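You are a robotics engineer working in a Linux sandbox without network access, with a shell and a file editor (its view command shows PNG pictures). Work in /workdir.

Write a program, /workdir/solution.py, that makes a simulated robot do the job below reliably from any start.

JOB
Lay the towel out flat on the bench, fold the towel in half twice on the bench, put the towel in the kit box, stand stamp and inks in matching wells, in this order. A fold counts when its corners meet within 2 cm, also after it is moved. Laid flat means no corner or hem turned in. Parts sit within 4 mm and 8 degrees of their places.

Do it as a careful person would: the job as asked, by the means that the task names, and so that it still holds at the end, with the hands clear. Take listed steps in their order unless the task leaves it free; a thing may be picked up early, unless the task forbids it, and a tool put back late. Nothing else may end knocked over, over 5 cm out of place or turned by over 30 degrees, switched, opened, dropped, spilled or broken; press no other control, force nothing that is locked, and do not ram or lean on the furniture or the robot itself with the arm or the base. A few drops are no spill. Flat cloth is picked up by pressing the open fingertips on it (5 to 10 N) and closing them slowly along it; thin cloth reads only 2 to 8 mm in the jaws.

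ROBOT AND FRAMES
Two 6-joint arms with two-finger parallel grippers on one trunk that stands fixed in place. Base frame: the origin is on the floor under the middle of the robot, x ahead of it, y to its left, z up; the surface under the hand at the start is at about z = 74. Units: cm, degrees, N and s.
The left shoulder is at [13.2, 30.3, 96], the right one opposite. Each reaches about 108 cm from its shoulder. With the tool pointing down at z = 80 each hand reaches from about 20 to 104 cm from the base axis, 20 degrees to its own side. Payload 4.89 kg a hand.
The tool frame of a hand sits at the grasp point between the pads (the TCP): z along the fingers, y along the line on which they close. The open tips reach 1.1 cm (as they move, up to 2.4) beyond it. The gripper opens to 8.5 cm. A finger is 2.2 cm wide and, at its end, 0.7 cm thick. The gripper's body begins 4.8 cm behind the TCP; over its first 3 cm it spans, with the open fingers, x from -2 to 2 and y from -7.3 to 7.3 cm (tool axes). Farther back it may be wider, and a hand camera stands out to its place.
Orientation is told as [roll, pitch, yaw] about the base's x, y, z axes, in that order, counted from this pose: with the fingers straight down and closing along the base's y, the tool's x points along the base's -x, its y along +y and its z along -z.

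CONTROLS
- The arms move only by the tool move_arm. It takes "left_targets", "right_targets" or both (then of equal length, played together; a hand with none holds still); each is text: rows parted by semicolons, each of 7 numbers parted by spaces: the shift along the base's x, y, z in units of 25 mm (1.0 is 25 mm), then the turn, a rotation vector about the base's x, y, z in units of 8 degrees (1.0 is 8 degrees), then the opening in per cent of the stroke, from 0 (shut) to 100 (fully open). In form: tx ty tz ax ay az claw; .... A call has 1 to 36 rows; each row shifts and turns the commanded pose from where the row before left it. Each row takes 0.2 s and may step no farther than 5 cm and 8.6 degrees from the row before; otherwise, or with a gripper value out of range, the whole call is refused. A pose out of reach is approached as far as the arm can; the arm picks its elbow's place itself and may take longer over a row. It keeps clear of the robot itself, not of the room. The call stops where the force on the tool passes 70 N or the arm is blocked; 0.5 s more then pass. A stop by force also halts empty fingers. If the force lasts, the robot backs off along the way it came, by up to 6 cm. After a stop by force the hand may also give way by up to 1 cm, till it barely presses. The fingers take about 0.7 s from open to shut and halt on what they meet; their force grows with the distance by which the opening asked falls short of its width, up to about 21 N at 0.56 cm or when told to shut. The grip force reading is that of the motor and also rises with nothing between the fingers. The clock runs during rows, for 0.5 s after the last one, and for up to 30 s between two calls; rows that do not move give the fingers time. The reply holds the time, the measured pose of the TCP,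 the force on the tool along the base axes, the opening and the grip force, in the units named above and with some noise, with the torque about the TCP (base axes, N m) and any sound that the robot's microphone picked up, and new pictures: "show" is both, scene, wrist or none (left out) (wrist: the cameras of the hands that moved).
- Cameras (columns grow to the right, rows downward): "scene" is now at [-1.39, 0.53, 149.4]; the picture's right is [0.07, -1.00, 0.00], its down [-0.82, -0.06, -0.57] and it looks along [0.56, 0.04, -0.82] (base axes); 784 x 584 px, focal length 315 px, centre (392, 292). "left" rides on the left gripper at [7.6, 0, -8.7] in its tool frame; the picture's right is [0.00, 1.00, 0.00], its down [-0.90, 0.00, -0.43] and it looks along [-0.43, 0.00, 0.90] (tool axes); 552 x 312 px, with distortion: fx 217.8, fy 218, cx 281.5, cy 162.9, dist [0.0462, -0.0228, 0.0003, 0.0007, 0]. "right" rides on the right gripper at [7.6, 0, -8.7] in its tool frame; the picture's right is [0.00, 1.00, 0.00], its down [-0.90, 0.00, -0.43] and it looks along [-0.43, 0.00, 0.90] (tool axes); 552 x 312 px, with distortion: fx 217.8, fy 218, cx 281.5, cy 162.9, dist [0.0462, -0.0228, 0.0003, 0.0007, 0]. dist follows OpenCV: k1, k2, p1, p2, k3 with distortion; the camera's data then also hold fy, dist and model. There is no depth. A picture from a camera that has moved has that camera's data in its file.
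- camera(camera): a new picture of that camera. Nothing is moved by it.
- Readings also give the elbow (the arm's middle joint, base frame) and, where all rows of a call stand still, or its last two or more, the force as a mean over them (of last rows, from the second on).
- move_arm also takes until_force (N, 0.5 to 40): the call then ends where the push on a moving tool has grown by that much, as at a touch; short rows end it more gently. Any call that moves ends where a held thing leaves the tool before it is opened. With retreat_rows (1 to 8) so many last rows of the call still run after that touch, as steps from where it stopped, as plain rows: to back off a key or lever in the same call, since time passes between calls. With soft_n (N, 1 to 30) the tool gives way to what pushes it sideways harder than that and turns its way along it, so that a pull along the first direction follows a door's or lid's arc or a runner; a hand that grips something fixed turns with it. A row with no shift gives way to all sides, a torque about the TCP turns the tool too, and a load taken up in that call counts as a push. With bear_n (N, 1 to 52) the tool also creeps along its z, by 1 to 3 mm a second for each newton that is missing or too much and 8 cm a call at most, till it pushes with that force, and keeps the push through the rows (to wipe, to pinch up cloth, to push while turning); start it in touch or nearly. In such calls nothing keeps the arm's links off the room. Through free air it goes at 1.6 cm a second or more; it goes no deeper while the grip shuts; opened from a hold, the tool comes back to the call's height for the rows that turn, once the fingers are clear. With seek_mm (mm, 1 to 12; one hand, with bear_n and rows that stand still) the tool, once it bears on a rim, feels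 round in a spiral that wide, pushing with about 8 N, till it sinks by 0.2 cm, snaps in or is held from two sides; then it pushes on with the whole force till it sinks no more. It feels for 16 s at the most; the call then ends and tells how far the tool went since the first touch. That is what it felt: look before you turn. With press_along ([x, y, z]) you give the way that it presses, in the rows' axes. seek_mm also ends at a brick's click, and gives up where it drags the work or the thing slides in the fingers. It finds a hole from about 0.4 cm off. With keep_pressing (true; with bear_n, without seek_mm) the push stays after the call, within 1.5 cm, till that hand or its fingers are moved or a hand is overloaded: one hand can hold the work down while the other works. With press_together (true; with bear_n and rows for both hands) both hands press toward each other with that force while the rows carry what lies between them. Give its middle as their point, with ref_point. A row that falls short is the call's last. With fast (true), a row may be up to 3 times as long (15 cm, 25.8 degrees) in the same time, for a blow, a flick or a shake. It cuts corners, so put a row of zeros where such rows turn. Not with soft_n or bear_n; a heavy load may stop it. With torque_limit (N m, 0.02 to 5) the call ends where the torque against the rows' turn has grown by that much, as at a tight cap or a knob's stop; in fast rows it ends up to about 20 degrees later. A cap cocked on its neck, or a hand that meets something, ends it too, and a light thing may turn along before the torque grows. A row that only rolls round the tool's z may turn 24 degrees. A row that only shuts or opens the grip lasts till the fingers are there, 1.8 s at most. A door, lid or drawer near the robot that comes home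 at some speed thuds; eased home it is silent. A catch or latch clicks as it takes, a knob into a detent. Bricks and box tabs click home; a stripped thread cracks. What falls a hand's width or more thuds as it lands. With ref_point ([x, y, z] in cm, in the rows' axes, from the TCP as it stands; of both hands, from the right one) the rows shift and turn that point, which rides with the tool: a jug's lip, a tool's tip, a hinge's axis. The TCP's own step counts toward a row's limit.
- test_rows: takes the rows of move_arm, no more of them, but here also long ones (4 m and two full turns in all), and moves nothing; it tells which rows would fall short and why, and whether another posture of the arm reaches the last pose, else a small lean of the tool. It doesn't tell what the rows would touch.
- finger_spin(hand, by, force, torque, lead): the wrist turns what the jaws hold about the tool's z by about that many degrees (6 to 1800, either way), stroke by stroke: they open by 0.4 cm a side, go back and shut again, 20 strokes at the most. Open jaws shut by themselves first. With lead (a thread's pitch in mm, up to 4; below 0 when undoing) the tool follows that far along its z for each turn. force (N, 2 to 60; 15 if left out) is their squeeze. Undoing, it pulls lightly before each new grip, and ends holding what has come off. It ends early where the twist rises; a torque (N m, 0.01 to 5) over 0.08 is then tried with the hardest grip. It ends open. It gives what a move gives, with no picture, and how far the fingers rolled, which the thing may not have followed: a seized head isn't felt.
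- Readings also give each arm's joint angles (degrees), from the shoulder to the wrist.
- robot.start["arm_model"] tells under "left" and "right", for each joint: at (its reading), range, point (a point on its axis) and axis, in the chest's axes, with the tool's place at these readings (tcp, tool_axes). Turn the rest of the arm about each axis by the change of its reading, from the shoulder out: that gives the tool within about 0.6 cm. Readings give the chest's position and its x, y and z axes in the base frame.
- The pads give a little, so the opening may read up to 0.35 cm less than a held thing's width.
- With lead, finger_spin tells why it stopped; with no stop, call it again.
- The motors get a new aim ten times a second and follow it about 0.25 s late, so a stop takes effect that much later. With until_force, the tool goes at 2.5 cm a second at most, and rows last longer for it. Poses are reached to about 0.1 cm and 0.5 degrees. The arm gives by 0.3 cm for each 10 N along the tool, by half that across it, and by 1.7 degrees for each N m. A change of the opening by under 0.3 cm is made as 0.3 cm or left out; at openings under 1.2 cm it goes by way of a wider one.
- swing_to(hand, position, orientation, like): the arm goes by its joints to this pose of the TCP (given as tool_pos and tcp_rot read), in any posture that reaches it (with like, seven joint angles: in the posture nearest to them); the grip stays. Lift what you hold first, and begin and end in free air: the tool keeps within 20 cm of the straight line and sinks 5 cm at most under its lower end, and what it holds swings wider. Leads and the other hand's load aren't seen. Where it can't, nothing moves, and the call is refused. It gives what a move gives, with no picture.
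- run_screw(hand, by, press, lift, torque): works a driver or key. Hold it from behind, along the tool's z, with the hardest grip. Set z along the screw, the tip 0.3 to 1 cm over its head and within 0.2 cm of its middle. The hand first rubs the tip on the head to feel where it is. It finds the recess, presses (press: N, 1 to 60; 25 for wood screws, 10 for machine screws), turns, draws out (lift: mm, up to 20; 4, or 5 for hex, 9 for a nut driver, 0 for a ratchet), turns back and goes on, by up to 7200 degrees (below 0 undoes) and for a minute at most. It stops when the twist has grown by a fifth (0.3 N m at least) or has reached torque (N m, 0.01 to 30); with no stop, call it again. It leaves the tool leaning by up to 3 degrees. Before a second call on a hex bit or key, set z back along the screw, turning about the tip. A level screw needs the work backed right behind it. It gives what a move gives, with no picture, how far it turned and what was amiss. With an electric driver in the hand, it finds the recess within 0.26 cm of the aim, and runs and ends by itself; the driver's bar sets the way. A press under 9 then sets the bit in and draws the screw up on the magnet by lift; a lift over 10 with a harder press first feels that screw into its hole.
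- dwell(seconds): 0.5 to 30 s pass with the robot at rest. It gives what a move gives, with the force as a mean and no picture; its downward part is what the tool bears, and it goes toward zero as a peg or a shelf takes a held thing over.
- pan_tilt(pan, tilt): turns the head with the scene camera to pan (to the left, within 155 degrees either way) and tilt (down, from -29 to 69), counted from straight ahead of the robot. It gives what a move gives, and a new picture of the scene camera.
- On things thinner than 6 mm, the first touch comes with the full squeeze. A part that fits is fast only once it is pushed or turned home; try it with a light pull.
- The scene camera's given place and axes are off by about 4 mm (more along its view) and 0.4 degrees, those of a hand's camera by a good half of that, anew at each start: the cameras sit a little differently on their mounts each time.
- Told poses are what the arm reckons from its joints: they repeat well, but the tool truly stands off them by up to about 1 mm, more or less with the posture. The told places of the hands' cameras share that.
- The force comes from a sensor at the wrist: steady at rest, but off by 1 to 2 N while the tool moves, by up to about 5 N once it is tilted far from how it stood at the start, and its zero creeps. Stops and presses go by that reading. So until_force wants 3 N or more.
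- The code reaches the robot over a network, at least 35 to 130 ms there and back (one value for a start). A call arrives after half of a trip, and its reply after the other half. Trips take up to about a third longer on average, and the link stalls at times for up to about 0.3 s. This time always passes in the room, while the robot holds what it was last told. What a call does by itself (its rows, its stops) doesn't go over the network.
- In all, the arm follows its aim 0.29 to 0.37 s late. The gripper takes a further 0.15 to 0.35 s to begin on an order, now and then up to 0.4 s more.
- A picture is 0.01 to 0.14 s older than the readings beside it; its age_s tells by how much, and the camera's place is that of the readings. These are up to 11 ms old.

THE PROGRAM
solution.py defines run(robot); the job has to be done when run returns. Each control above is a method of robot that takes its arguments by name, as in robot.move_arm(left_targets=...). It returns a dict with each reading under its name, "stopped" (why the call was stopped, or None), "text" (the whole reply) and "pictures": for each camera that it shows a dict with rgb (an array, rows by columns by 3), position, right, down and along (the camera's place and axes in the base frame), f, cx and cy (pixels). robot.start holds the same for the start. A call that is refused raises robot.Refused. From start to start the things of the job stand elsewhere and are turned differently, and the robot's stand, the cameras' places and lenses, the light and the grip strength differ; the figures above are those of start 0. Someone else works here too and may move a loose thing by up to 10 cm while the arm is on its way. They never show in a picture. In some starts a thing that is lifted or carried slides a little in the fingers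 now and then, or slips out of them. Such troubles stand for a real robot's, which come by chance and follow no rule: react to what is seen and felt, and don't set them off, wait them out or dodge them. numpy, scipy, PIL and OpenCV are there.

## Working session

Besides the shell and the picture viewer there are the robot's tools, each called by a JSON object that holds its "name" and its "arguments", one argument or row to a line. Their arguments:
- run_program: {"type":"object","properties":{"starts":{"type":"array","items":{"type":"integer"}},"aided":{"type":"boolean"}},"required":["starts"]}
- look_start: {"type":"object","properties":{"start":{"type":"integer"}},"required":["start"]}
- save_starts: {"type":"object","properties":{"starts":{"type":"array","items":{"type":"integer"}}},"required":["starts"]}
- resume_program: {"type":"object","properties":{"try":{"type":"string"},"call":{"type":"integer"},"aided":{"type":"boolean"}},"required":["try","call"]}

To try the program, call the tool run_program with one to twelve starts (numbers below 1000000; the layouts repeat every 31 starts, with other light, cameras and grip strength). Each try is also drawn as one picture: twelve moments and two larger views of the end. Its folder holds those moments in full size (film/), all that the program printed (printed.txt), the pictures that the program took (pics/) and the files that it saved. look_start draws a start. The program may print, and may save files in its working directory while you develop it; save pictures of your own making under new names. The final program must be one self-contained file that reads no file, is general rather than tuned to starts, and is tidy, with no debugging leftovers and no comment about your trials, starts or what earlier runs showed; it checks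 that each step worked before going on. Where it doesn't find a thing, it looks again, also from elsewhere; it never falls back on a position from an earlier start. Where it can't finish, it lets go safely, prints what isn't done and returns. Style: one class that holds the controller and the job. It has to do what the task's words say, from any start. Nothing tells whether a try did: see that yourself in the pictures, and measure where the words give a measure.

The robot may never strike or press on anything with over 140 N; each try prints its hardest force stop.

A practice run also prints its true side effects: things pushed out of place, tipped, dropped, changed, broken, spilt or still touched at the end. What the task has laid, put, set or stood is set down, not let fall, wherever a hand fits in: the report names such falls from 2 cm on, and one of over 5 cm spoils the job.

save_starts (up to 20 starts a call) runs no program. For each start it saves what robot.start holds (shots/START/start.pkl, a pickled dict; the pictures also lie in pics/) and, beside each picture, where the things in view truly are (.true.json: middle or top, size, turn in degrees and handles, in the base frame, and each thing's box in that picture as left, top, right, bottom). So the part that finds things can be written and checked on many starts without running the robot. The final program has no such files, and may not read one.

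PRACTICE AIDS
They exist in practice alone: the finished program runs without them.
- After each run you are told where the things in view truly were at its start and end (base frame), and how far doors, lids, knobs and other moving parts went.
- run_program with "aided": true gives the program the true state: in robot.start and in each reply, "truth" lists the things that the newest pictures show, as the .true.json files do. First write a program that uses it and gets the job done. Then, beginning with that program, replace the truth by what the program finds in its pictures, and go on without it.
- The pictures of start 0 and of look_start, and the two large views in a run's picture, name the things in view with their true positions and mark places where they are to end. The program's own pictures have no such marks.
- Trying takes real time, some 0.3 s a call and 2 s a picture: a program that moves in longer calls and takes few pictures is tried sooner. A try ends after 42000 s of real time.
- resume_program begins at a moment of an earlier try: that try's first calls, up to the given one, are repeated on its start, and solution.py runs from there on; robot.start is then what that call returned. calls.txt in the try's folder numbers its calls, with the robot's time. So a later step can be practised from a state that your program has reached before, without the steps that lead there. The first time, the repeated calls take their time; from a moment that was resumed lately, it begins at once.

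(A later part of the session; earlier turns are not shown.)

```bash
cd /workdir; cat src/60_fold.py
```

```text
    # ------------------------------------------------------------------ folding and boxing
    # Both hands pinch up the ends of a crease and lift it, so that the two halves hang side by
    # side.  Drawn along as they come down, the hems trail out evenly and lie on each other.

    def checked(self, shape, long, tolerance):
        """The outline of the folded towel, which has to be a clean rectangle of this length."""
        if min(max(self.misfit(shape, *size)) for size in permutations((long, PAD_SHORT))) > tolerance:
            raise RuntimeError("the towel's corners don't meet")
        return shape

    def crease_of(self, shape, heading, layers):
        """The line to lift an outline by, across the side that runs most nearly along a heading."""
        corners = self.box_round(shape).corners
        sides = np.roll(corners, -1, axis=0) - corners
        sides = (sides - np.roll(sides, 2, axis=0)) / 2
        heading += self.wrap(self.heading(max(sides, key=np.linalg.norm)) - heading, 90)
        length, width = ((sides @ self.toward(heading + turn)).max() for turn in (0, 90))
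        return self.crease_at(corners.mean(axis=0), heading, length, width, layers)

    def crease_at(self, centre, heading, length, width, layers):
        """The line to lift a towel by: its middle line, or its last crease once it has four layers.

        Of the depth that the towel will have behind that line, a drop hangs from the fingertips.
        """
        ahead, depth = (length / 2 - CREASE_BITES[4], length) if layers == 4 else (0.0, length / 2)
        return SimpleNamespace(middle=centre + ahead * self.toward(heading), heading=heading,
                               layers=layers, sense=int(layers == 4), width=width, depth=depth, sidestep=0.0,
                               span=width - 2 * GRIP_INSET, drop=depth - CREASE_BITES[layers])

    def crease_after(self, plan):
        """The next line to lift the towel by, once it is halved as planned."""
        crease, turn = plan.crease, 90 * (plan.crease.layers == 1)
        return self.crease_at(self.middle_on(crease, plan.berth), plan.berth.heading + turn,
                              crease.width, crease.depth, 2 * crease.layers)

    def middle_on(self, crease, berth):
        return berth.end + (crease.depth / 2 - crease.drop) * self.toward(berth.heading)

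    def fold_lengthwise(self, shape):
        """Fold the flat towel into a long strip.  Gives the crease for the second fold."""
        missing = self.box_round(shape).missing
        plan = self.lift_and_lay(self.crease_of(shape, self.site.angle, 1), self.pinch_ridge)
        self.find_box()
        self.mark_obstacles()
        shape = self.checked(self.find_towel(), TOWEL_LONG, ROUGH_TOLERANCE)
        crease = self.crease_of(shape, self.crease_after(plan).heading, 2)
        self.press_strip(crease)
        shape = self.checked(self.scan_strip(shape, crease), TOWEL_LONG, STRIP_TOLERANCE)
        # The fuller of the two upper corners is the one to go underneath: it is less apt to turn in.
        return self.changed(self.crease_of(shape, crease.heading, 2), sense=np.sign(missing @ [1, -1, 1, -1]))

    def scan_strip(self, shape, crease):
        """The strip's outline, seen anew from straight above both of its ends."""
        way = self.toward(crease.heading % 180)
        self.travel({hand: self.overhead(hand, crease.middle + SIDE[hand] * PAD_LONG * way,
                                         self.heading(-SIDE[hand] * way)) for hand in HANDS}, opening=STROKE)
        return self.silhouette([*map(self.picture, HANDS), *shape.pictures], shape.centre, 35, 0.1) or shape

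    def press_strip(self, crease):
        """Dab along the strip's folded side, so that it stays sharp."""
        way = self.toward(crease.heading % 180)
        middle = crease.middle + (crease.width / 2 - DAB_INSET) * self.toward(crease.heading - 90)
        for along in DABS:
            self.dab({hand: middle + (along + SIDE[hand] * 11.6) * way for hand in HANDS}, way, 0.08)
        self.lift(HANDS, 5)

    def dab(self, spots, way, height):
        """Press the cloth down to a height with the open fingertips, round a spot for each hand."""
        stands = self.cheapest({hand: list(self.dabbing_stands(hand, spot, way, height))
                                for hand, spot in spots.items()}, WIDE_OPENING)
        if stands is None:
            return
        if any(abs(stand.pose - self.pose(hand)).max() > 7.5 for hand, stand in stands.items()):
            self.travel({hand: self.raised(stand.pose, 2.6) for hand, stand in stands.items()}, opening=WIDE_OPENING)
        self.play({hand: [self.shifted(self.pose(hand), z=stand.pose[2] + 2.6),
                          *(self.raised(stand.pose, by) for by in (2.6, 0.6, 0, 0))]
                   for hand, stand in stands.items()}, [1, 2, 1, 1, 2])

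    def dabbing_stands(self, hand, point, way, height):
        """The poses in which both open fingertips bear on the cloth round a point."""
        for pose in self.stances(hand, point, way, 0.0, WIDE_OPENING):
            sloping, _, upright = abs(self.turn_of(pose).as_matrix()[2])
            pose[2] += FINGERTIP_HALVES[0] * sloping - self.shortening(WIDE_OPENING) * upright + height
            yield SimpleNamespace(pose=pose, cost=np.hypot(*pose[4:6]) + abs(pose - self.pose(hand))[3:].sum() / 2)

    def fold_across(self, crease):
        """Fold the strip in half.  Gives the crease to carry it by."""
        plan = self.lift_and_lay(crease, self.pinch_ruck)
        shape = self.checked(self.find_towel(36), PAD_LONG, PAD_TOLERANCE)
        # The loose corners splay out as they hang, so their side gets more room in the box.
        return self.changed(self.crease_of(shape, plan.berth.heading, 4), sidestep=-1.2 * plan.sense)

    def box_towel(self, crease):
        """Lift the folded towel by its last crease into the bay, and see that it lies inside."""
        self.find_box()
        self.lift_and_lay(crease, self.pinch_crease)
        self.find_box()
        shape = self.checked(self.find_towel(36), PAD_LONG, PAD_TOLERANCE)
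        if self.depth_in_bay(shape.outline).min() < -1.0:
            raise RuntimeError("the towel hangs over the wall of the box")

    def lift_and_lay(self, crease, grasp):
        """Take the towel by a crease and lay it on the handiest berth.  Gives the plan followed."""
        plan = self.plan_lift(crease)
        self.pick_up(plan, grasp)
        self.fly(plan)
        self.release_ridge(1.8 if crease.layers == 1 else 5.0)
        return plan

    def berths_for(self, crease):
        """Places to lay a crease, the handiest first."""
        if crease.layers == 4:
            return self.berths_in_bay()
        berths = [*self.berths_at_brink(crease), *self.berths_by_box(crease), *self.berths_on_bench(crease)]
        return sorted(berths, key=lambda berth: berth.trouble)[:15]

    def berths_in_bay(self):
        """The ways into the bay: over a wall, or else straight down."""
        return [SimpleNamespace(end=self.box.bay + BAY_REACH * way, heading=self.heading(way),
                                floor=TRAY_Z, profile=OVER_WALL[skip:], trouble=6.0 * skip + self.drift(way))
                for skip in (0, 1) for way in (-self.box.along, self.box.along)]

    def drift(self, way):
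        """What speaks against drawing cloth over the box's wall this way: the box follows a little."""
        return max((self.box.centre - self.box_home) @ way, 0) ** 2

    def berths_at_brink(self, crease):
        """Berths onto which the towel is drawn over the near edge of the bench."""
        out, brink = self.bench.edges[2]
        if -brink < BRINK_ROOM:
            return []
        ends = (brink - crease.drop - 3.0) * out + np.outer(np.arange(-60, 60), self.leftward(out))
        return self.rated(crease, ends, self.heading(-out), OVER_BRINK, crease.drop - 1)

    def berths_by_box(self, crease):
        """Berths onto which the strip is drawn out of the bay, over a wall."""
        for way, half in zip((self.box.along, self.box.across), BAY_HALVES * (crease.layers == 2)):
            if half:
                ends = self.box.bay + np.outer([half + crease.drop + 4.0], way)
                yield from self.rated(crease, ends, self.heading(way), OVER_WALL, crease.drop - 2, 1 + self.drift(way))

    def berths_on_bench(self, crease):
        """Berths with no edge before them, where the lowest layer is apt to end a little short."""
        ends = self.bench.grid.points[::3, ::3, :2].reshape(-1, 2)
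        ends = ends[(np.linalg.norm(ends - crease.middle, axis=1) < 45) & (self.elbow_room(ends) > 0)]
        for turn in range(-180, 180, 15):
            trouble = 3.0 * crease.layers + (self.wrap(turn, 180) / (90 * crease.layers)) ** 2
            yield from self.rated(crease, ends, crease.heading + turn, WITH_SWING, crease.drop + 12, trouble)

    def rated(self, crease, ends, heading, profile, run, trouble=0.0):
        """The berth at the best of these ends, by its room over a run and its reach; if there is one."""
        way, along = self.toward(heading), self.toward(heading + 90)
        bite = crease.depth - crease.drop
        patch = (PATCH * [run + bite, crease.width] + [(bite - run) / 2, 0]) @ [way, along]
        again = self.middle_on(crease, SimpleNamespace(end=ends, heading=heading))
        margins = [self.elbow_room(ends[:, None] + patch).min(axis=1) - 2.5]
        for hand, arm in self.arms.items():
            own = ends + SIDE[hand] * along[1] * crease.span / 2 * along - arm.base[:2]
            spans = np.linalg.norm([own, own - (crease.drop + profile[0][1]) * way], axis=2)
            margins += [*0.6 * (100 - spans), *0.6 * (spans - NEAREST_HOLD),
                        0.5 * (92 - np.linalg.norm(again - arm.base[:2], axis=1))]
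        trouble += (np.exp(-0.6 * np.array(margins)).sum(axis=0)
                    + np.linalg.norm(ends - run * way - crease.middle, axis=1) / 300)
        best = trouble.argmin()
        if margins[0][best] > -2:
            yield SimpleNamespace(end=ends[best], heading=heading, floor=BENCH_Z, profile=profile,
                                  trouble=trouble[best])

    @staticmethod
    def strain(hold):
        return sum(grip.cost for grip in hold.values())

    def holds_on(self, crease):
        """The ways for both hands to stand on the ends of a crease, the most upright first."""
        line, holds = np.array([*crease.middle, BENCH_Z + 1.0, crease.heading, 0.0]), []
        for side in (1, -1):
            ways = [[list(self.leanings(hand, SimpleNamespace(offset=side * SIDE[hand] * crease.span / 2,
                                                              turn=turn, pose=None), line))
                     for turn in (-90, 90)] for hand in HANDS]
            holds += [self.cheapest(dict(zip(HANDS, options)), RIDGE_OPENING) for options in product(*ways)]
        return sorted(filter(None, holds), key=self.strain)

    def leanings(self, hand, grip, line):
        """The ways to hold one end of a line (x, y, z, heading, wished tilt) after the grip's last pose.

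        The fingers lean along the line, nearly as they pinched it, and tilt round it.
        """
        way = self.toward(line[3])
        along = self.leftward(way)
        if grip.pose is None:
            before = []
            options = [dict(lean=lean, pinched=lean, tilt=0, cost=(lean / 20) ** 2) for lean in range(-35, 36, 7)]
        else:
            before = [grip.pose]
            options = [dict(lean=grip.pinched + bend, tilt=tilt,
                            cost=(bend / 12) ** 2 + ((tilt - line[4]) / (45 - abs(line[4]) / 2)) ** 2 + ((tilt - grip.tilt) / 70) ** 2)
                       for bend, tilt in product((0, -9, 9, -18, 18), grip.tilt + np.arange(-30, 31, 10))]
        for option in options:
            upright = self.at(line[:2] + grip.offset * along, line[2], line[3] + grip.turn, option["lean"] * along)
            tilting = self.turn_of(self.at(line, 0.0, 0.0, -option["tilt"] * way))
            pose = self.unwound(hand, self.pose_of(upright[:3], tilting * self.turn_of(upright)))
            if self.manageable(hand, pose, *before):
                yield self.changed(grip, pose=pose, **option)

    def flight(self, crease, berth, turn):
        """The lines by which a crease rises, turns by this much on its way, and lands on a berth."""
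        way, heading = self.toward(berth.heading), crease.heading + turn
        sense = np.sign(way @ self.toward(heading))
        end = berth.end + crease.sidestep * self.toward(heading + 90)
        landing = [[*end - (back * crease.drop + more_back) * way,
                    berth.floor + up * crease.drop + more_up, heading, sense * tilt]
                   for back, more_back, up, more_up, tilt in berth.profile]
        count = int(max(abs(turn) / 22, self.gap(crease.middle, landing[0]) / 14)) + 1
        lines = np.linspace([*crease.middle, 0.0, crease.heading, 0.0], landing[0], 4 * count + 1)
        under = lines[:, :2] + np.multiply.outer(np.linspace(-0.5, 0.5, 7) * crease.span, self.toward(lines[:, 3] + 90).T)
        lines[:, 2] = ndimage.maximum_filter1d(self.ground(under, 3.5).max(axis=0), 7) + crease.drop + 2
        return np.vstack([lines[::4], landing])

    def plan_lift(self, crease):
        plan = self.easiest_lift(crease, 60.0, crease.layers < 4)
        if plan is None:
            raise RuntimeError("the two hands can't carry the towel from where it lies")
        return plan

    def easiest_lift(self, crease, budget, look_ahead):
        """The way to lift and lay a crease that is easiest, counting the lift to follow; or None."""
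        best, firsts = None, self.holds_on(crease)
        for berth in self.berths_for(crease):
            for plan in self.flights(crease, berth, firsts, budget):
                if look_ahead and plan.cost < budget:
                    sequel = self.easiest_lift(self.crease_after(plan), min(budget - plan.cost, 25.0), False)
                    plan.cost += sequel.cost if sequel else 25.0
                if plan.cost < budget:
                    best, budget = plan, 0.9 * plan.cost - 0.3
        return best

    def flights(self, crease, berth, firsts, budget):
        """The series of holds that take a crease to a berth.

        Their sense is 1 if the half that lies ahead of the crease comes to lie underneath, else -1.
        """
        turns = {sense: self.wrap(berth.heading - crease.heading + 90 * (1 - sense)) for sense in (1, -1)}
        for (sense, turn), first in product(turns.items(), firsts):
            holds, lines = [first], self.flight(crease, berth, turn)
            cost = berth.trouble + 2 * self.strain(first) + (turn / 120) ** 2 + 4.0 * (sense == -crease.sense)
            cost += 2.0 * (lines[:, 2].max() > TRAY_Z + STAMP_HEIGHT + crease.drop)
            while cost < budget and len(holds) <= len(lines) and abs(turn) < 150:
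                holds.append(self.cheapest({hand: list(self.leanings(hand, grip, lines[len(holds) - 1]))
                                            for hand, grip in holds[-1].items()}, 1.0))
                cost += self.strain(holds[-1]) / 3 if holds[-1] else np.inf
            if cost < budget and len(holds) > len(lines):
                yield SimpleNamespace(cost=cost, holds=holds, crease=crease, berth=berth, sense=sense)

    def pick_up(self, plan, grasp):
        stands = {hand: grip.pose for hand, grip in plan.holds[0].items()}
        self.travel({hand: self.aside(hand, stand) for hand, stand in stands.items()}, opening=RIDGE_OPENING)
        self.go({hand: [self.shifted(stand, z=BENCH_Z + 7)] for hand, stand in stands.items()})
        grasp(stands, self.toward(plan.crease.heading))

    def fly(self, plan):
        """Lift the crease that the hands have pinched, and lay it on its berth."""
        height = max(BENCH_Z + 6, *(self.pose(hand)[2] + 1 for hand in HANDS))
        self.go({hand: [self.shifted(grip.pose, z=height)] for hand, grip in plan.holds[0].items()}, step=1.0)
        if min(map(self.width, HANDS)) < FIRM:
            raise RuntimeError("a hand has not got hold of the towel")
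        paths = {hand: np.array([hold[hand].pose for hold in plan.holds]) for hand in HANDS}
        stretch = TAUTNESS / 2 * (paths["left"] - paths["right"]) * [1, 1, 0, 0, 0, 0]
        paths = {hand: path + SIDE[hand] * stretch for hand, path in paths.items()}
        count = len(plan.berth.profile)
        self.carry({hand: path[1:-count] for hand, path in paths.items()}, step=2.0, ease=6)
        self.towel_near = self.middle_on(plan.crease, plan.berth)
        land = self.swing_down if plan.berth.profile is WITH_SWING else self.draw_down
        land({hand: path[-count:] for hand, path in paths.items()})

    def swing_down(self, paths):
        """Swing the hems back as they come down: landing upright, the lowest would turn under."""
        swings = {hand: [high + (low - high) * [ahead, ahead, down, ahead, ahead, ahead] for ahead, down in SWING]
                  for hand, (high, low, *_) in paths.items()}
        self.carry({hand: [paths[hand][0], swing[0]] for hand, swing in swings.items()}, step=1.6, ease=5)
        self.play({hand: self.pose(hand) + swing[1:] - swing[0] for hand, swing in swings.items()},
                  [1] * (len(SWING) - 1), fast=True)
        self.draw_down({hand: path[2:] for hand, path in paths.items()})

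    def draw_down(self, paths):
        self.carry(paths, step=1.6, ease=3)

    def aside(self, hand, pose):
        """A pose above this one, and well away from the other hand."""
        return self.at(pose[:2] + 12 * self.unit(self.parked(hand)[:2] - self.parked(OTHER[hand])[:2]),
                       BENCH_Z + 13, pose[3], pose[4:6] / 2)

    def pinch_ridge(self, poses, _):
        self.gather(poses, RIDGE_OPENING, 0.0)

    def gather(self, poses, opening, rest):
        """Press the open fingertips on the cloth and push it up between them."""
        self.go({hand: [self.shifted(pose, z=BENCH_Z + 2.5)] for hand, pose in poses.items()}, opening=opening)
        self.settle(poses)
        self.stroke(dict.fromkeys(poses, np.zeros(2)), rest, RIDGE_FORCE, (4, 9, 3))

    def pinch_crease(self, poses, way):
        """Pin all four layers down with one finger, and sweep the crease up to it with the other."""
        opening = CREASE_BITES[4] + 1.0
        roll = self.roll_over(PAD_THICKNESS, opening)
        poses = {hand: pose + [*opening / 2 * way, 0, 0, *-roll * way] for hand, pose in poses.items()}
        self.go({hand: [self.shifted(pose, z=BENCH_Z + 3)] for hand, pose in poses.items()}, opening=opening)
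        self.settle(poses)
        self.stroke(dict.fromkeys(poses, way), 0.0, RIDGE_FORCE, (4, 9, 3), PAD_THICKNESS)

    def pinch_ruck(self, poses, way):
        """Gather both layers of a halved towel into a tall loop, and shut the jaws on its foot.

        Jaws that shut on the very crest would wedge the inner layer back.  One hand holds the
        crest up at the folded side, where the layers are joined, while the other one gathers.
        """
        holder, gatherer = ({hand: poses[hand]}
                            for hand in sorted(HANDS, key=lambda hand: poses[hand][:2] @ self.leftward(way)))
        self.gather(holder, 4.2, 0.0)
        self.to_height(holder, 4.0)
        self.gather(gatherer, WIDE_OPENING, 3.5)
        self.to_height(gatherer, 3.2)
        self.gather(gatherer, 7.0, 2.0)
        self.stroke(dict.fromkeys(gatherer, 0 * way), 0.0, 4, (2, 5, 3))
        self.set_jaws(holder, 3.2)
        self.to_height(holder, 0.4)
        self.set_jaws(holder, 0.0)

    def to_height(self, poses, height):
        """Raise or lower hands that touch the cloth; the robot stops whenever that leaves them."""
        paths = {hand: [self.shifted(pose, z=BENCH_Z + height)] for hand, pose in poses.items()}
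        if not any(self.move(paths, step=1.0) for _ in range(3)):
            raise RuntimeError("a hand is caught in the towel")

    def release_ridge(self, opening):
        """Open both hands, draw them back along the fingers, and part them."""
        self.set_jaws(HANDS, 1.8)
        poses = {hand: self.pose(hand) for hand in HANDS}
        self.move({hand: [pose - [*7.0 * self.fingers_of(pose), 0, 0, 0], self.aside(hand, pose)]
                   for hand, pose in poses.items()}, step=2.0, opening=opening)
```

```bash
cd /workdir; cat src/50_towel_hold.py
```

```text
    # ------------------------------------------------------------------ handling cloth

    def plan_grips(self, tips, bite=BITES[0], held=None):
        """The best way to pinch a tip with each of these hands, beside those `held`; or None."""
        options = {hand: list(self.grips_on(hand, tip, bite)) for hand, tip in tips.items()}
        options.update({hand: [grip] for hand, grip in (held or {}).items()})
        return self.cheapest(options, bite + 0.8)

    def grips_on(self, hand, tip, bite):
        """The ways to pinch a tip that leave the wrist free to turn it as far as planned.

        One finger stands on the cloth and the other sweeps the tip toward it.
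        """
        now, hem = self.pose(hand)[3], tip.hem
        for swing in (0, 15, -15, 30, -30, 42, -42):
            out = self.toward(self.heading(tip.out) + swing)
            across, turns, slant = self.leftward(out), np.zeros(2), 0.0
            if hem:
                slant = np.clip(np.degrees(np.arcsin(SIDE[hand] * out @ hem.left)), 0, 60)
                turns += hem.turn + self.wrap(self.heading(hem.out) - self.heading(out))
                turns[1] += hem.way * SIDE[hand] * slant
            inset = 2.2 * np.sin(np.radians(swing)) * min(abs(swing) / 45, 1)
            middle = tip.point + inset * across - (bite - 0.8) / 2 * out
            for pose in self.stances(hand, middle, out, 2.0, bite + 0.8):
                twist = abs(self.posture(hand, pose).twist + turns).max()
                if twist < WRIST_RANGE:
                    cost = (abs(swing) / 30 + (np.hypot(*pose[4:6]) / 30) ** 2 + twist / 600
                            + abs(pose[3] - now) / 900)
                    yield SimpleNamespace(pose=pose, out=out, bite=bite, cost=cost, tip=tip, slant=slant,
                                          hung_yaw=pose[3] + turns[0], last_yaw=pose[3] + turns[1])

    def was_laid(self, tip):
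        return any(self.gap(tip.point, place) < 6.5 for place in self.laid)

    def stances(self, hand, middle, out, roll, opening, ways=(1,)):
        """The poses that set both fingertips on the bench round a point, one further `out`.

        They lean across the jaws, away from the arm's base (way 1) or toward it (way -1).
        """
        feet = middle + np.outer((-1, 0, 1), (opening / 2 + 0.4) * out)
        if self.footing(feet) < 1.7:
            return
        outward = self.leftward(out)
        outward *= np.sign(outward @ (middle - self.arms[hand].base[:2]))
        for yaw, way in product(self.heading(out) + np.array([-90, 90]), ways):
            lean, across = 0 if way > 0 else 7, way * outward
            while lean < MAX_LEAN:
                heel = min(lean / 12, 1.0) * across
                pose = self.at(middle + heel, BENCH_Z, yaw, lean * across - roll * out)
                easy = self.comfortable(hand, self.shifted(pose, z=BENCH_Z + 2))
                if easy and self.headroom(pose, opening) > 0.5:
                    yield self.unwound(hand, pose)
                lean += 7 if easy or way < 0 or not lean else 2

    def close_up(self, grips):
        """For each hand, a closer look at the tip that it is about to pinch."""
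        poses = {hand: self.viewpoint(hand, grip.tip.point - grip.tip.out, 22, [grip.pose[3]])
                 for hand, grip in grips.items()}
        self.travel(poses, over=BENCH_Z + 8, opening=STROKE)
        return {hand: self.same_tip(self.silhouette([self.picture(hand)], grip.tip.point, 13, 0.07),
                                    grip.tip) for hand, grip in grips.items()}

    def same_tip(self, shape, tip, within=4.0):
        """A tip seen before, moved to where a closer view shows it."""
        tips = [other for other in (self.tips_of(shape) if shape else [])
                if self.gap(other.point, tip.point) < within and other.out @ tip.out > 0.2]
        if not tips:
            raise RuntimeError("the towel is not where it was")
        same = min(tips, key=lambda other: other.blunt + self.gap(other.point, tip.point) / 3)
        return self.changed(tip, point=same.point, out=tip.out if same.out @ tip.out > 0.85 else same.out)

    def pinch(self, grips, thickness=0.0):
        """Press the open fingertips on the cloth and shut them, the inner one staying in place."""
        self.touch_down({hand: grip.pose for hand, grip in grips.items()},
                        {hand: grip.bite + 0.8 for hand, grip in grips.items()})
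        force, rows = (10, 10) if thickness else (8, 7)
        self.stroke({hand: grip.out for hand, grip in grips.items()}, 0.0, force, (4, rows, 3),
                    thickness)
        self.lift(grips, 1.5, step=1.0)

    def touch_down(self, poses, openings):
        """Bring the hands over these poses and lower each until its fingertips rest there."""
        self.opening.update(openings)
        self.travel({hand: self.shifted(pose, z=BENCH_Z + 2.8) for hand, pose in poses.items()},
                    over=BENCH_Z + 9)
        self.settle(poses)

    def settle(self, poses):
        for hand, pose in poses.items():
            self.move({hand: [self.shifted(pose, z=BENCH_Z - 1.2)]}, step=0.4, ease=1, until_force=3.5)

    def stroke(self, ways, opening, force, timing, thickness=0.0):
        """Bear on the cloth and move the jaws, one finger staying put and one going its way.

        `timing` counts the rows before, during and after the jaws' motion.
        """
        before, during, after = timing
        rows = {}
        for hand, way in ways.items():
            widths = np.linspace(self.opening[hand], opening, during + 1)
            widths = np.pad(widths, (before, after), "edge")
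            shifts = widths / 2 - 0.005 * (-1) ** np.arange(len(widths))
            sinking = self.shortening(np.maximum(widths, widths[0]))
            changes = np.column_stack([np.outer(shifts, way), -sinking, 0 * widths,
                                       -np.outer(self.roll_over(thickness, widths), way)])
            rows[hand] = self.rows_along(hand, self.pose(hand) + changes - changes[0])
            rows[hand][:, 6] = 100 * widths[1:] / STROKE
            self.opening[hand] = opening
        if self.send(rows, bear_n=force)["stopped"] and during > 3:
            self.opening.update({hand: self.width(hand) for hand in ways})
            self.stroke(ways, opening, force, (before, during - 2, after), thickness)

    @staticmethod
    def roll_over(step, opening):
        """The roll that sets the outer fingertip lower than the inner one by this step."""
        return np.minimum(np.degrees(step / (opening + 0.7)), 16 * abs(step))

    @staticmethod
    def shortening(opening):
        """How far the fingertips draw back as the jaws open."""
        return 1.3 * (np.maximum(opening, 0) / STROKE) ** 2.5

    def lift(self, hands, by, **options):
        return self.move({hand: [self.raised(self.pose(hand), by)] for hand in hands}, **options)

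    def holding(self):
        return [hand for hand in HANDS if self.opening[hand] == 0 and self.width(hand) > 0.06]

    def carry(self, paths, **options):
        """A move with cloth in the hands, which must still be there afterwards."""
        self.go(paths, **options)
        if set(paths) - set(self.holding()):
            raise RuntimeError("the towel slipped from a hand")

    def laying_pose(self, hand, point, z, yaw, out):
        """A pose for setting an edge down with the fingers sloping along the cloth."""
        other, now = OTHER[hand], self.posture(hand, self.pose(hand)).twist
        beside = self.shifted(self.risen(other, z), point - self.pose(hand)[:2], z)
        for slope in (35, 28, 20, 10, 0):
            pose = self.leaned(hand, self.at(point, z, yaw, -slope * out))
            twist = now + self.wrap(self.posture(hand, pose).twist - now)
            excess = twist - np.clip(twist, -WRIST_RANGE, WRIST_RANGE)
            pose[3] -= excess
            if (abs(excess) < 12 and not self.posture(hand, pose).cramped
                    and not self.overhang(hand, self.shifted(pose, 2.5 * out))
                    and self.room_between({hand: pose, other: beside}) > ARM_GAP
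                    and min(self.headroom(self.shifted(pose, by), 1.6) for by in (0, 2 * out)) > 0.7):
                break
        return pose

    def release(self, outs, draw=3.5):
        """Open the hands and draw them out from under the cloth."""
        self.set_jaws(outs, 1.6)
        poses = {hand: self.pose(hand) for hand in outs}
        self.move({hand: [self.shifted(pose, (draw - 1) * outs[hand], pose[2] + 0.5),
                          self.shifted(pose, draw * outs[hand], pose[2] + 3),
                          self.at(pose[:2] + draw * outs[hand], BENCH_Z + 8, pose[3])]
                   for hand, pose in poses.items()}, step=2.5)
        self.shake_off(outs)

    def release_corners(self, hem, ahead):
        """Let go of two laid corners; one whose tip is doubled under is left standing."""
        outs = {hand: self.toward(self.pose(hand)[3] + 90) for hand in HANDS}
        outs = {hand: hem.way * np.sign(out @ ahead) * out for hand, out in outs.items()}
        self.laid = [self.pose(hand)[:2] + 1.3 * outs[hand] for hand in HANDS]
        tucked = [hand for hand in HANDS if self.width(hand) > DOUBLED and hem.way == hem.side]
        if tucked:
            self.move({hand: [self.at(self.pose(hand)[:2] + 0.7 * outs[hand], BENCH_Z + 0.5,
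                                      self.pose(hand)[3])] for hand in tucked})
        self.release({hand: out * (hand not in tucked) for hand, out in outs.items()})

    def shake_off(self, hands):
        """Open wide before rising, so that no cloth stays draped on a finger."""
        self.set_jaws(hands, STROKE)
        self.lift(hands, 5)

    def put_down(self):
        """Lower whatever cloth is held onto the bench and take the hands away."""
        poses = {hand: self.pose(hand) for hand in self.holding()}
        if any(pose[2] > BENCH_Z + (20 if self.elbow_room(pose[:2]) > 22 else 5) for pose in poses.values()):
            self.heap(max(poses, key=self.width))
        elif poses:
            self.move({hand: [self.shifted(pose, z=BENCH_Z + 3)] for hand, pose in poses.items()}, step=3.0)
        self.set_jaws(HANDS, 3.0)
        self.move({hand: [self.risen(hand, BENCH_Z + 8)] for hand in HANDS})
        self.shake_off(HANDS)

    def heap(self, hand):
        """Carry the towel in one hand to the nearest free part of the bench, and lower it there."""
        pose, points = self.risen(hand, BENCH_Z + 52), self.bench.grid.points[..., :2]
        cost = np.linalg.norm(points - pose[:2], axis=2)
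        cost += 9 * np.maximum(16 - np.minimum(self.bench.clear, self.bench.inside), 0)
        for arm in (self.arms["left"], self.arms[hand]):
            cost += 9 * np.maximum(abs(np.linalg.norm(points - arm.base[:2], axis=2) - 65) - 25, 0)
        self.towel_near = points.reshape(-1, 2)[cost.argmin()]
        path = [pose, *(self.at(self.towel_near, z, pose[3]) for z in (pose[2], BENCH_Z + 4))]
        self.set_jaws([OTHER[hand]], STROKE)
        self.make_way(hand, path)
        self.move({hand: path}, step=3.0, ease=6)

    # ------------------------------------------------------------------ laying the towel flat

    def lay_flat(self):
        """Work on the towel until its outline is the whole rectangle, and give that outline.

        What is folded on top is scooped outward; what is tucked under comes on top when the
        towel is turned over.
        """
        areas, tolerance = [], 0.95
        for _ in range(30):
            try:
                shape = self.find_towel()
                if self.lies_open(shape):
                    shape, flat = self.smooth_out(shape, tolerance)
                    if flat:
                        return shape
                    tolerance = min(tolerance + 0.05, 1.3)
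                areas.append(shape.area)
                stuck = len(areas) > 4 and max(areas[-4:]) < 1.03 * max(areas[:-4])
                pairs = [] if stuck and shape.area < 0.9 * TOWEL_AREA else self.likely_pairs(shape)
                if (pairs and pairs[0].doubt < 3 and not self.best_pair(pairs[:1])
                        and any(self.tug(shape, tip) for tip in pairs[0].ends)):
                    continue
                grips = self.best_pair(pairs)
                if grips:
                    self.spread(grips)
                else:
                    areas = []
                    self.draw_out(shape)
            except RuntimeError:
                self.put_down()
        raise RuntimeError("the towel would not lie flat")

    def lies_open(self, shape):
        sides, corners = self.misfit(shape, TOWEL_SHORT, TOWEL_LONG)
        return sides < 3.6 and corners < 4.2

    def draw_out(self, shape):
        """Take the likeliest corner in the left hand and trail the towel out from it."""
        def cost(grip):
            return (grip.tip.angle / 30 + 0.3 * grip.cost + 2 * self.misses_at(grip.tip)
                    - self.gap(grip.tip.point, shape.centre) / 8)

        grips = [grip for tip in self.tips_of(shape) if self.clearance(tip.point) > 1.5
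                 for grip in self.grips_on("left", tip, BITES[0])]
        if grips:
            self.take({"left": min(grips, key=cost)}, (3.4, 4.2, 5.4))
            self.trail()
        else:
            self.fetch(shape)

    def fetch(self, shape):
        """Take the towel by its middle and set it down where its corners can be got at."""
        grips = [SimpleNamespace(hand=hand, pose=pose, out=out, bite=6.0)
                 for hand in HANDS for out in self.toward(np.arange(0, 180, 30)).T
                 for pose in self.stances(hand, shape.centre, out, 0.0, 6.8)]
        grip = min(grips, key=lambda grip: np.hypot(*grip.pose[4:6]) + abs(grip.pose[3]) / 30, default=None)
        if grip is None:
            raise RuntimeError("the towel is out of reach")
        self.make_way(grip.hand, [grip.pose, self.raised(grip.pose, 45)])
        self.pinch({grip.hand: grip})
        self.lift([grip.hand], 45, step=3.0)
        self.put_down()

    def misses_at(self, tip):
        return sum(self.gap(tip.point, point) < 3 for point in self.misses)

    def take(self, grips, bites=BITES):
        """Look closely and pinch, again where a hand gets no firm hold.  Gives the grips made."""
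        held = {}
        for bite in bites:
            self.misses += [grip.tip.point for hand, grip in grips.items() if hand not in held]
            tips = self.close_up({hand: grip for hand, grip in grips.items() if hand not in held})
            grips = self.plan_grips(tips, bite, held) or self.plan_grips(
                {hand: self.changed(tip, point=tip.point - tip.out) for hand, tip in tips.items()}, bite, held)
            if grips is None:
                self.misses += 3 * [tip.point for tip in tips.values()]
                break
            self.pinch({hand: grips[hand] for hand in tips})
            held = {hand: grip for hand, grip in grips.items() if self.width(hand) > FIRM}
            if len(held) == len(grips):
                self.misses = []
                return grips
            self.release({hand: grip.out for hand, grip in grips.items() if hand not in held})
        raise RuntimeError("a corner could not be pinched")

    def trail(self):
        """Let the towel hang from the left hand, then lay it in a line toward the right one."""
        def merit(line):
            spans = {hand: np.linalg.norm(line - arm.base[:2], axis=1)
                     for hand, arm in self.arms.items()}
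            room = np.minimum(self.clearance(line), self.on_bench(line) + 1) - TRAIL_WIDTHS
            return 0.25 * self.gap(line[0], line[-1]) + min(
                2, room.min(), 90 - spans["left"][0], 95 - spans["left"][-1], 95 - spans["right"][-1])

        heads = [self.on_site(ahead, left) for ahead in (-9, -4, 1, 6) for left in (-29, -25, -21)]
        ways = [length * self.toward(self.site.angle + turn)
                for turn in (90, 80, 100, 70, 110, 60, 50) for length in (57, 52, 46)]
        tail, *_, head = max((np.linspace(head + way, head, len(TRAIL_WIDTHS))
                              for way in ways for head in heads), key=merit)
        start = self.pose("left")
        yaw = start[3] + np.clip(self.wrap(self.heading(head - tail) + 90 - start[3], 180), -60, 60)
        yaw = np.clip(yaw, -130, 110)
        high = BENCH_Z + TOWEL_DIAGONAL + 8
        rise = [self.shifted(start, z=high), self.at(tail, high, yaw), self.at(tail, high - 8, yaw)]
        self.make_way("left", rise + [self.at(head, BENCH_Z + 1.5, yaw)])
        self.carry({"left": rise}, step=4.0, ease=6)
        self.carry({"left": [self.at(head, BENCH_Z + 1.5, yaw)]}, step=3.0, ease=5)
        self.release({"left": self.unit(head - tail)})
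        self.towel_near, self.laid = self.site.centre, [head]

    def plan_pair(self, tips, way):
        """Grips on the two ends of what may be a hem, to lay it near or far; or None."""
        left = self.unit(tips["left"].point - tips["right"].point)
        ahead = -self.leftward(left)
        side = FAR if (tips["left"].out + tips["right"].out) @ ahead > 0 else NEAR
        hem = SimpleNamespace(left=left, out=side * ahead, side=side, way=way,
                              turn=self.wrap(self.heading(self.site.left) - self.heading(left)))
        return self.plan_grips({hand: self.changed(tip, hem=hem) for hand, tip in tips.items()})

    def doubt(self, shape, first, second):
        """How unlikely two tips are to be the ends of a long hem or, less useful, of a diagonal."""
        span, share = self.gap(first.point, second.point), shape.area / TOWEL_AREA
        beside = (shape.outline - first.point) @ self.leftward(self.unit(second.point - first.point))
        as_hem = (max(TOWEL_LONG - 4 - span, 3 * (span - TOWEL_LONG - 0.5), 0) / 4
                  + max(min(beside.max(), -beside.min()) - 3, 0) / (16 if share > 0.5 else 6)
                  + 1.6 * (0.7 - self.runs_with_weave(shape, first.point, second.point))
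                  + 2 * (share < 0.33))
        as_diagonal = 1.7 + 2 * (share > 0.5) + max(TOWEL_DIAGONAL - 7 - span, 0) / 4
        return min(as_hem, as_diagonal) + sum(0.8 * tip.blunt + 0.2 * self.misses_at(tip)
                                              for tip in (first, second))

    def likely_pairs(self, shape):
        """Pairs of tips to spread the towel by, the most promising first; rather not those just laid."""
        pairs, wide_open = [], shape.area > 0.65 * TOWEL_AREA
        for ends in combinations([tip for tip in self.tips_of(shape) if tip.angle < 147], 2):
            first, second = (tip.point for tip in ends)
            if (self.gap(first, second) > TOWEL_SHORT + 3
                    or wide_open and abs((first - second) @ self.site.left) > TOWEL_SHORT - 2):
                nearness = (shape.centre - (first + second) / 2) @ self.site.ahead
                doubt = self.doubt(shape, *ends) + wide_open * nearness / 20
                pairs.append(SimpleNamespace(ends=ends, doubt=doubt + 1.5 * all(map(self.was_laid, ends))))
        return sorted(pairs, key=lambda pair: pair.doubt)

    def best_pair(self, pairs):
        """Grips on the most promising pair of tips that the hands can take; or None."""
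        best, least = None, 4.5
        for pair in pairs:
            for left, right in permutations(pair.ends):
                if pair.doubt > least or self.unit(left.point - right.point) @ self.site.left < -0.2:
                    continue
                grips = self.plan_pair({"left": left, "right": right}, NEAR)
                if grips:
                    cost = pair.doubt + 0.1 * sum(grip.cost for grip in grips.values())
                    if cost < least:
                        best, least = grips, cost
        return best

    def tug(self, shape, tip):
        """Draw a tip toward the site if no hand has room or reach for it.  True if that was done."""
        reach = min(self.gap(tip.point, arm.base) for arm in self.arms.values())
        if (self.elbow_room(tip.point + tip.out) > 3 and reach < 95) or self.misses_at(tip) > 1:
            return False
        self.misses.append(tip.point)
        way = self.unit(self.site.centre - tip.point)
        for depth, share, hand in product((13, 9), (0.0, 0.5, 1.0), HANDS):
            track = tip.point + depth * self.unit((1 - share) * way - share * tip.out) + np.outer((0, 6), way)
            if (cv2.pointPolygonTest(np.float32(shape.outline), tuple(track[0]), True) > 3
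                    and self.elbow_room(track).min() > 3 and self.shove({hand: track})):
                return True
        return False

    def tauten(self, most, shares):
        """Draw the hands apart until the cloth pulls.  Gives the span at which it is just taut."""
        across = (self.pose("left") - self.pose("right"))[:2]
        extra = most * self.unit(across) - across
        self.move({hand: [self.shifted(self.pose(hand), SIDE[hand] * share * extra)]
                   for hand, share in shares.items()},
                  step=0.4 * max(shares.values()) ** 1.5, ease=1, until_force=3)
        return self.gap(*map(self.pose, HANDS)) - 1.2

    def spread(self, grips):
        """Hang the towel from two corners, pull it taut, and lay it on the site."""
        grips = self.take(grips)
        hem, starts = grips["left"].tip.hem, {hand: self.pose(hand) for hand in HANDS}
        span = self.gap(*starts.values()) - 1.5
        aside, paths = min(span - TOWEL_LONG + 5, 0) / 2, {}
        for hand, grip in grips.items():
            hung = self.at(self.on_site(0, aside + SIDE[hand] * span / 2), BENCH_Z, grip.hung_yaw)
            paths[hand] = self.arc(starts[hand], hung, ((0.2, 20), (1, TOWEL_SHORT + 4)))
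        self.carry(paths, step=3.5, ease=6)
        span = self.tauten(TOWEL_DIAGONAL, {"left": 1.0, "right": 0.0})
        if self.holding() == ["left"] or (span < TOWEL_SHORT and len(self.holding()) == 2):
            self.set_jaws(["right"], STROKE)
            self.trail()
            return
        berth = self.berth(grips, span)
        self.fling(grips, span, berth)
        for hand, grip in grips.items():
            places = berth.middle + SIDE[hand] * np.outer(np.arange(span / 2, 12, -0.5), berth.left)
            out = -self.toward(self.heading(berth.ahead) - SIDE[hand] * grip.slant)
            place = next((place for place in places if self.elbow_room(place + 3 * out) > 2.6), places[-1])
            last = self.laying_pose(hand, place, BENCH_Z + 1.0, grip.last_yaw + berth.turn, out)
            paths[hand] = self.arc(self.pose(hand), last, ((0.89, 3.0), (1, 1.0)))
        self.carry(paths, step=2.5, ease=3)
        self.release_corners(hem, berth.ahead)
        self.towel_near = self.site.centre
        if span < TOWEL_LONG and hem.side == FAR:
            self.iron([SimpleNamespace(point=place, size=1.0, out=self.unit(SIDE[hand] * berth.left - berth.ahead))
                       for hand, place in zip(HANDS, self.laid)])

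    def berth(self, grips, span):
        """Where to lay the line between the hands: a hem on the site, a diagonal where it has room."""
        def placed(drop, turn=0, ahead=0, left=0):
            angle = self.site.angle + turn
            return SimpleNamespace(middle=self.on_site(ahead, left) + (PAD_SHORT - drop) * self.toward(angle),
                                   ahead=self.toward(angle), left=self.toward(angle + 90), turn=turn, drop=drop)

        def trouble(berth):
            margins = []
            for hand, grip in grips.items():
                tips = berth.middle + [SIDE[hand] * (span / 2 + 2.5) * berth.left,
                                       SIDE[hand] * 9 * berth.left + berth.drop * berth.ahead]
                twist = self.posture(hand, self.at(tips[0], BENCH_Z, 0.0)).twist + grip.last_yaw + berth.turn
                margins += [*self.elbow_room(tips) - 4, (WRIST_RANGE - abs(twist)) / 2,
                            *0.6 * (102 - np.linalg.norm(tips - self.arms[hand].base[:2], axis=1))]
            return np.exp(-0.6 * np.array(margins)).sum() + abs(berth.turn) / 60

        if span < TOWEL_LONG:
            return placed(TOWEL_SHORT - 2.2)
        return min((placed(TOWEL_AREA / TOWEL_DIAGONAL, *change)
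                    for change in product(range(-28, 15, 7), range(-6, 10, 3), range(-6, 10, 3))), key=trouble)

    def fling(self, grips, span, berth):
        """Swing the hanging towel out and back down, so that its free hem lands trailing."""
        reach = min(berth.drop + 6.5, self.bench.depth - 8 - berth.middle @ self.bench.back)
        paths = {}
        for hand, grip in grips.items():
            place = berth.middle + reach * berth.ahead + SIDE[hand] * (span - 0.6) / 2 * berth.left
            farthest = self.allowed(hand, self.at(place, BENCH_Z + berth.drop + 4.3, grip.hung_yaw + berth.turn))
            paths[hand] = [self.raised(self.shifted(farthest, ahead * berth.ahead), up) for ahead, up in FLING]
        self.carry({hand: path[:1] for hand, path in paths.items()}, step=3.0, ease=5)
        self.play({hand: self.pose(hand) + path[1:] - path[0] for hand, path in paths.items()},
                  [1] * (len(FLING) - 1), fast=True)
```

```bash
cd /workdir; cat src/55_smooth.py; cat dev/y.py dev/gaps.py; cat dev/build.sh
```

```text
    # ------------------------------------------------------------------ smoothing

    def smooth_out(self, shape, tolerance):
        """Sweep out turned edges while that helps.  Gives the outline, and whether it is flat."""
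        if not self.well_placed(shape) and self.slide(shape):
            shape = self.find_towel()
        totals = [np.inf, np.inf]
        while True:
            shape = self.scan(shape)
            if not self.lies_open(shape):
                return shape, False
            flaws = [flaw for flaw in self.flaws_of(shape) if flaw.size > 0.75]
            flat = all(flaw.size < tolerance for flaw in flaws)
            totals.append(sum(flaw.size for flaw in flaws))
            if not flaws or totals[-1] > 0.8 * totals[-2 if flat else -3]:
                return shape, flat
            self.iron(flaws)

    def well_placed(self, shape):
        """Whether an open towel lies clear on the bench, with room for the hands at its corners."""
        room = min(self.clearance(shape.outline).min(), self.on_bench(shape.outline).min() - 1)
        return self.gap(shape.centre, self.site.centre) < 1.5 or (
            room > 1.0 and all(self.plan_pair(pair, -side) for side, pair in self.corners_of(shape).items()))

    def flaws_of(self, shape):
        """Where an open towel's corners and sides should end, which way, and how much they lack."""
        box = self.box_round(shape)
        lacks = np.maximum(np.tile([TOWEL_SHORT, TOWEL_LONG], 2) - box.sides - 0.6, 0)
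        for i, (corner, size) in enumerate(zip(box.corners, box.missing)):
            along = self.unit(box.corners[i - 3] - corner)
            out = -self.leftward(along)
            crease = shape.outline[np.linalg.norm(shape.outline - corner, axis=1) < 1.1 * size + 0.1]
            yield SimpleNamespace(point=corner, size=size,
                                  out=self.unit(corner - crease.mean(axis=0) + 0.3 * (out - along)))
            way, notch = ((shape.outline - corner) @ np.column_stack([along, -out])).T
            lack = np.interp(way, [0, box.sides[i]], [lacks[i - 1], lacks[i - 3]])
            ends = np.linspace(5, box.sides[i] - 5, 3 + i % 2)
            for first, last in zip(ends, ends[1:]):
                own = (way > first) & (way < last) & (notch < 12)
                worst = np.argmax(np.where(own, notch - 0.05 * abs(way - (first + last) / 2), -np.inf))
                yield SimpleNamespace(point=corner + way[worst] * along + lack[worst] * out, out=out,
                                      size=0.7 * (notch[worst] + lack[worst]))

    def pressings(self, hand, points):
        """The ways for the shut fingertips to go from point to point on the bench without turning."""
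        now, heading = self.pose(hand)[3], self.heading(points[1] - points[0])
        lean = 1.05 * max((self.leaned(hand, self.at(point, BENCH_Z + 2, 0.0))[4:6] for point in points),
                          key=np.linalg.norm)
        for turn in (-90, 90, 0, 180):
            pose = self.unwound(hand, self.at(points[0], BENCH_Z, heading + turn, lean))
            pose[2] += abs(self.turn_of(pose).as_matrix()[2, :2]) @ FINGERTIP_HALVES
            last = self.shifted(pose, points[1] - points[0])
            if all(self.comfortable(hand, end, 0.4) and self.headroom(end, 0.0) > 0.6
                   for end in (pose, last)):
                yield SimpleNamespace(pose=pose, last=last,
                                      cost=(turn % 180 == 0) + abs(pose[3] - now) / 300)

    def iron(self, flaws):
        """Share flaws out between the hands, and work on two at a time where there is room."""
        queues = {hand: [] for hand in HANDS}
        for flaw in flaws:
            leftish = (flaw.point - self.site.centre) @ self.site.left > 0
            for hand in HANDS if leftish else HANDS[::-1]:
                stands = list(self.ironing_stands(hand, flaw))
                if stands:
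                    queues[hand].append(stands)
                    break
        while any(queues.values()):
            options = {hand: queue[0] for hand, queue in queues.items() if queue}
            stands = self.cheapest(options, STROKE) or self.cheapest(dict([options.popitem()]), STROKE)
            self.iron_at(stands)
            for hand in stands:
                queues[hand].pop(0)

    def ironing_stands(self, hand, flaw):
        """The poses in which a hand's wide open fingers straddle a turned edge."""
        crease, behind = flaw.point - flaw.size * flaw.out, max(3.7 - flaw.size, flaw.size - 1.2)
        for swing in (0, 20, -20, 38, -38):
            out = self.toward(self.heading(flaw.out) + swing)
            for pose in self.stances(hand, crease - behind * out, out, 0.0, 6.0):
                cost = abs(swing) + np.hypot(*pose[4:6]) + abs(pose[3] - self.pose(hand)[3]) / 30
                yield SimpleNamespace(pose=pose, out=out, cost=cost, flaw=flaw)

    def iron_at(self, stands):
        """Pin the cloth with one finger, and sweep it outward with the other."""
        roll = self.roll_over(-HOVER, 1.2)
        self.touch_down({hand: stand.pose - [*3.0 * stand.out, 0, 0, *roll * stand.out]
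                         for hand, stand in stands.items()}, dict.fromkeys(stands, 1.2))
        self.stroke({hand: stand.out for hand, stand in stands.items()}, 7.2, 5, (1, 8, 4), -HOVER)
        self.lift(stands, 7, step=1.5, opening=STROKE)

    def slide(self, shape):
        """Press on both ends of the open towel and slide it onto the site.  False if it can't."""
        corners = self.box_round(shape).corners
        middle, left = corners.mean(axis=0), self.unit([1, 1, -1, -1] @ corners)
        leading = np.sign((self.site.centre - middle) @ self.site.ahead)
        for lead, half in product((9 * leading, 0, -9 * leading), (18, 13)):
            if self.shove({hand: [middle - lead * self.leftward(left) + SIDE[hand] * half * left,
                                  self.on_site(lead, SIDE[hand] * half)] for hand in HANDS}):
                self.laid = [self.on_site(*np.array([-self.leftward(left), left]) @ (place - middle))
                             for place in self.laid]
                self.towel_near = self.site.centre
                return True
        return False

    def shove(self, tracks):
        """Press shut fingertips on the cloth and slide them from point to point, if the arms can."""
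        stands = self.cheapest({hand: list(self.pressings(hand, track)) for hand, track in tracks.items()}, 0.0)
        if stands:
            self.travel({hand: self.raised(stand.pose, 0.9) for hand, stand in stands.items()},
                        over=BENCH_Z + 8, opening=0.0)
            self.play({hand: self.pose(hand) + np.outer([0, 1, 1], stand.last - stand.pose)
                       for hand, stand in stands.items()}, [4, 13, 1], bear_n=4, press_along=[0, 0, -1])
            self.lift(stands, 7)
        return bool(stands)
AGAIN=400
@guarded
def run(j):
    j.survey(); log('>> @site',j.site.centre,j.site.angle)
    try:
        while j.state['time']<AGAIN:
            j.phase=''; shape=j.lay_flat(); log('>> FLAT',j.n,'%d'%j.state['time'])
            try: folds(j,shape)
            except RuntimeError as e:
                log('>> ERR',j.n,str(e)[:100]); j.phase=''; j.put_down()
    except Late: log('>> ERR late')
class Late(Exception): pass
def _limited(self,*a):
    if not self.phase and self.state['time']>520: raise Late()
around('find_towel',_limited)
around('stroke',None,lambda j,r,w,*a:j.phase in('f2','bx') and [j.picture(h) for h in w])
Dev.limit=800

Dev.phase=''; ROUGH_TOLERANCE=STRIP_TOLERANCE=PAD_TOLERANCE=9; Dev.inner=None
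F_=lambda v:' '.join('%4.1f'%x for x in v)
def C_(j): return np.array(j.truth['towel']['own_corners'])
def K_(j,tag):
    if 'towel' not in j.truth: return
    k=C_(j); p=j.plan; c=p.crease
    if j.phase=='f1':
        w=j.toward(p.berth.heading); A=np.array([[*w,0],[*j.leftward(w),0],[0,0,1]]); D=(k[::-1]-k)[j.inner]; s=str(r1(D@A.T)).replace(' ',''); D=D[None]
    else:
        k=k[j.order]; D=k[:,None]-k[None]; m=(j.pose('left')+j.pose('right'))/2
        if tag=='hang': u=j.unit((j.pose('left')-m)[:2]); q=np.c_[m[2]-k[:,2],abs((k[:,:2]-m[:2])@u)+8.6]
        else:
            o,w=(c.middle,j.toward(c.heading)) if tag in('pin','start') else (p.berth.end,j.toward(p.berth.heading)); q=abs((k[:,:2]-o)@np.c_[w,j.leftward(w)])+[0,8.6]
        d=q-q.mean(0); d=q-q[1:3].mean(0); s='len %s out %s at %s'%(F_(d[:,0]),F_(d[:,1]),F_(q[1:3].mean(0)))+(' z '+F_(k[:,2]-74.1) if tag!='hang' else '')
    log('>> K',j.phase+'.'+tag,j.n,s,'| %.1f/%.1f'%(np.linalg.norm(D[...,:2],axis=2).max(),np.linalg.norm(D,axis=2).max()),'| top',round(j.truth['towel']['top_z']-74,1),'w',*[j.width(h) for h in HANDS])
    if tag=='see' and np.linalg.norm(D[...,:2],axis=2).max()>3.2: j.bad=True
def around(name,pre=None,post=None):
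    f=getattr(Dev,name)
    def wrapper(self,*a,**k):
        if pre: pre(self,*a)
        r=f(self,*a,**k)
        if post: post(self,r,*a)
        return r
    setattr(Dev,name,wrapper)
I_=lambda v:str(np.round(v).astype(int).tolist()).replace(' ','')
def _pick(j,p,grasp):
    c=p.crease; j.phase={1:'f1',2:'f2',4:'bx'}[c.layers]; j.plan=p; j.leg=0; H=p.holds
    log('>> PLAN '+{OVER_BRINK:'brink',OVER_WALL:'wall',WITH_SWING:'swing'}.get(p.berth.profile,'down')+' %s>%s c%.1f sense %d/%d span %.1f drop %.1f'%(r1([*c.middle,c.heading]),I_([*p.berth.end,p.berth.heading]),p.cost,p.sense,c.sense,c.span,c.drop),*[I_([H[0][h].turn,H[0][h].lean,H[-1][h].lean,H[-1][h].tilt]) for h in HANDS])
    if 'towel' in j.truth:
        j.picture('scene'); under=(C_(j)[:,:2]-c.middle)@j.toward(c.heading)*p.sense>0
        if c.layers==1: j.inner=under
        if c.layers==2: j.order=[int(np.argmax((j.inner==i)&(under==b))) for i,b in((0,1),(1,1),(1,0),(0,0))]; K_(j,'start')
around('pick_up',_pick,lambda j,*a:j.phase!='f1' and K_(j,'pin'))
def _post(j,*a):
    if j.phase in('f2','bx') and j.leg==0: K_(j,'hang')
    j.leg=1
around('carry',None,_post)
def _seen(j,s,*a):
    j.bad=False; K_(j,'see'); b=j.box_round(s); j.keep('shape%03d'%j.n,dict(tag=j.phase,outline=s.outline,cut=s.cut,truth=j.truth.get('towel'),end=j.plan.berth.end,heading=j.plan.berth.heading))
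    if b: log('>> V',j.phase,j.n,'sides',F_(b.sides),'miss',F_(b.missing),'stray %.1f'%b.stray,'area %.0f'%s.area,'cut',s.cut.sum(),*(['depth %.1f'%j.depth_in_bay(s.outline).min()] if j.phase=='bx' else []))
    if j.bad: raise RuntimeError('truly bad')
around('checked',_seen)
def folds(j,shape):
    j.call('pan_tilt',pan=j.heading(j.site.centre+j.box.centre),tilt=48.)
    j.box_towel(j.fold_across(j.fold_lengthwise(shape))); log('>> BOXED',j.n,round(j.state['time']))
#!/bin/bash
# usage: build.sh [wrapper files]
cd /workdir; cat src/*.py > dev/core.py; cat dev/core.py "$@" > solution.py; python3 -m py_compile solution.py
python3 -c "import runpy; runpy.run_path(\"/workdir/solution.py\")"
```

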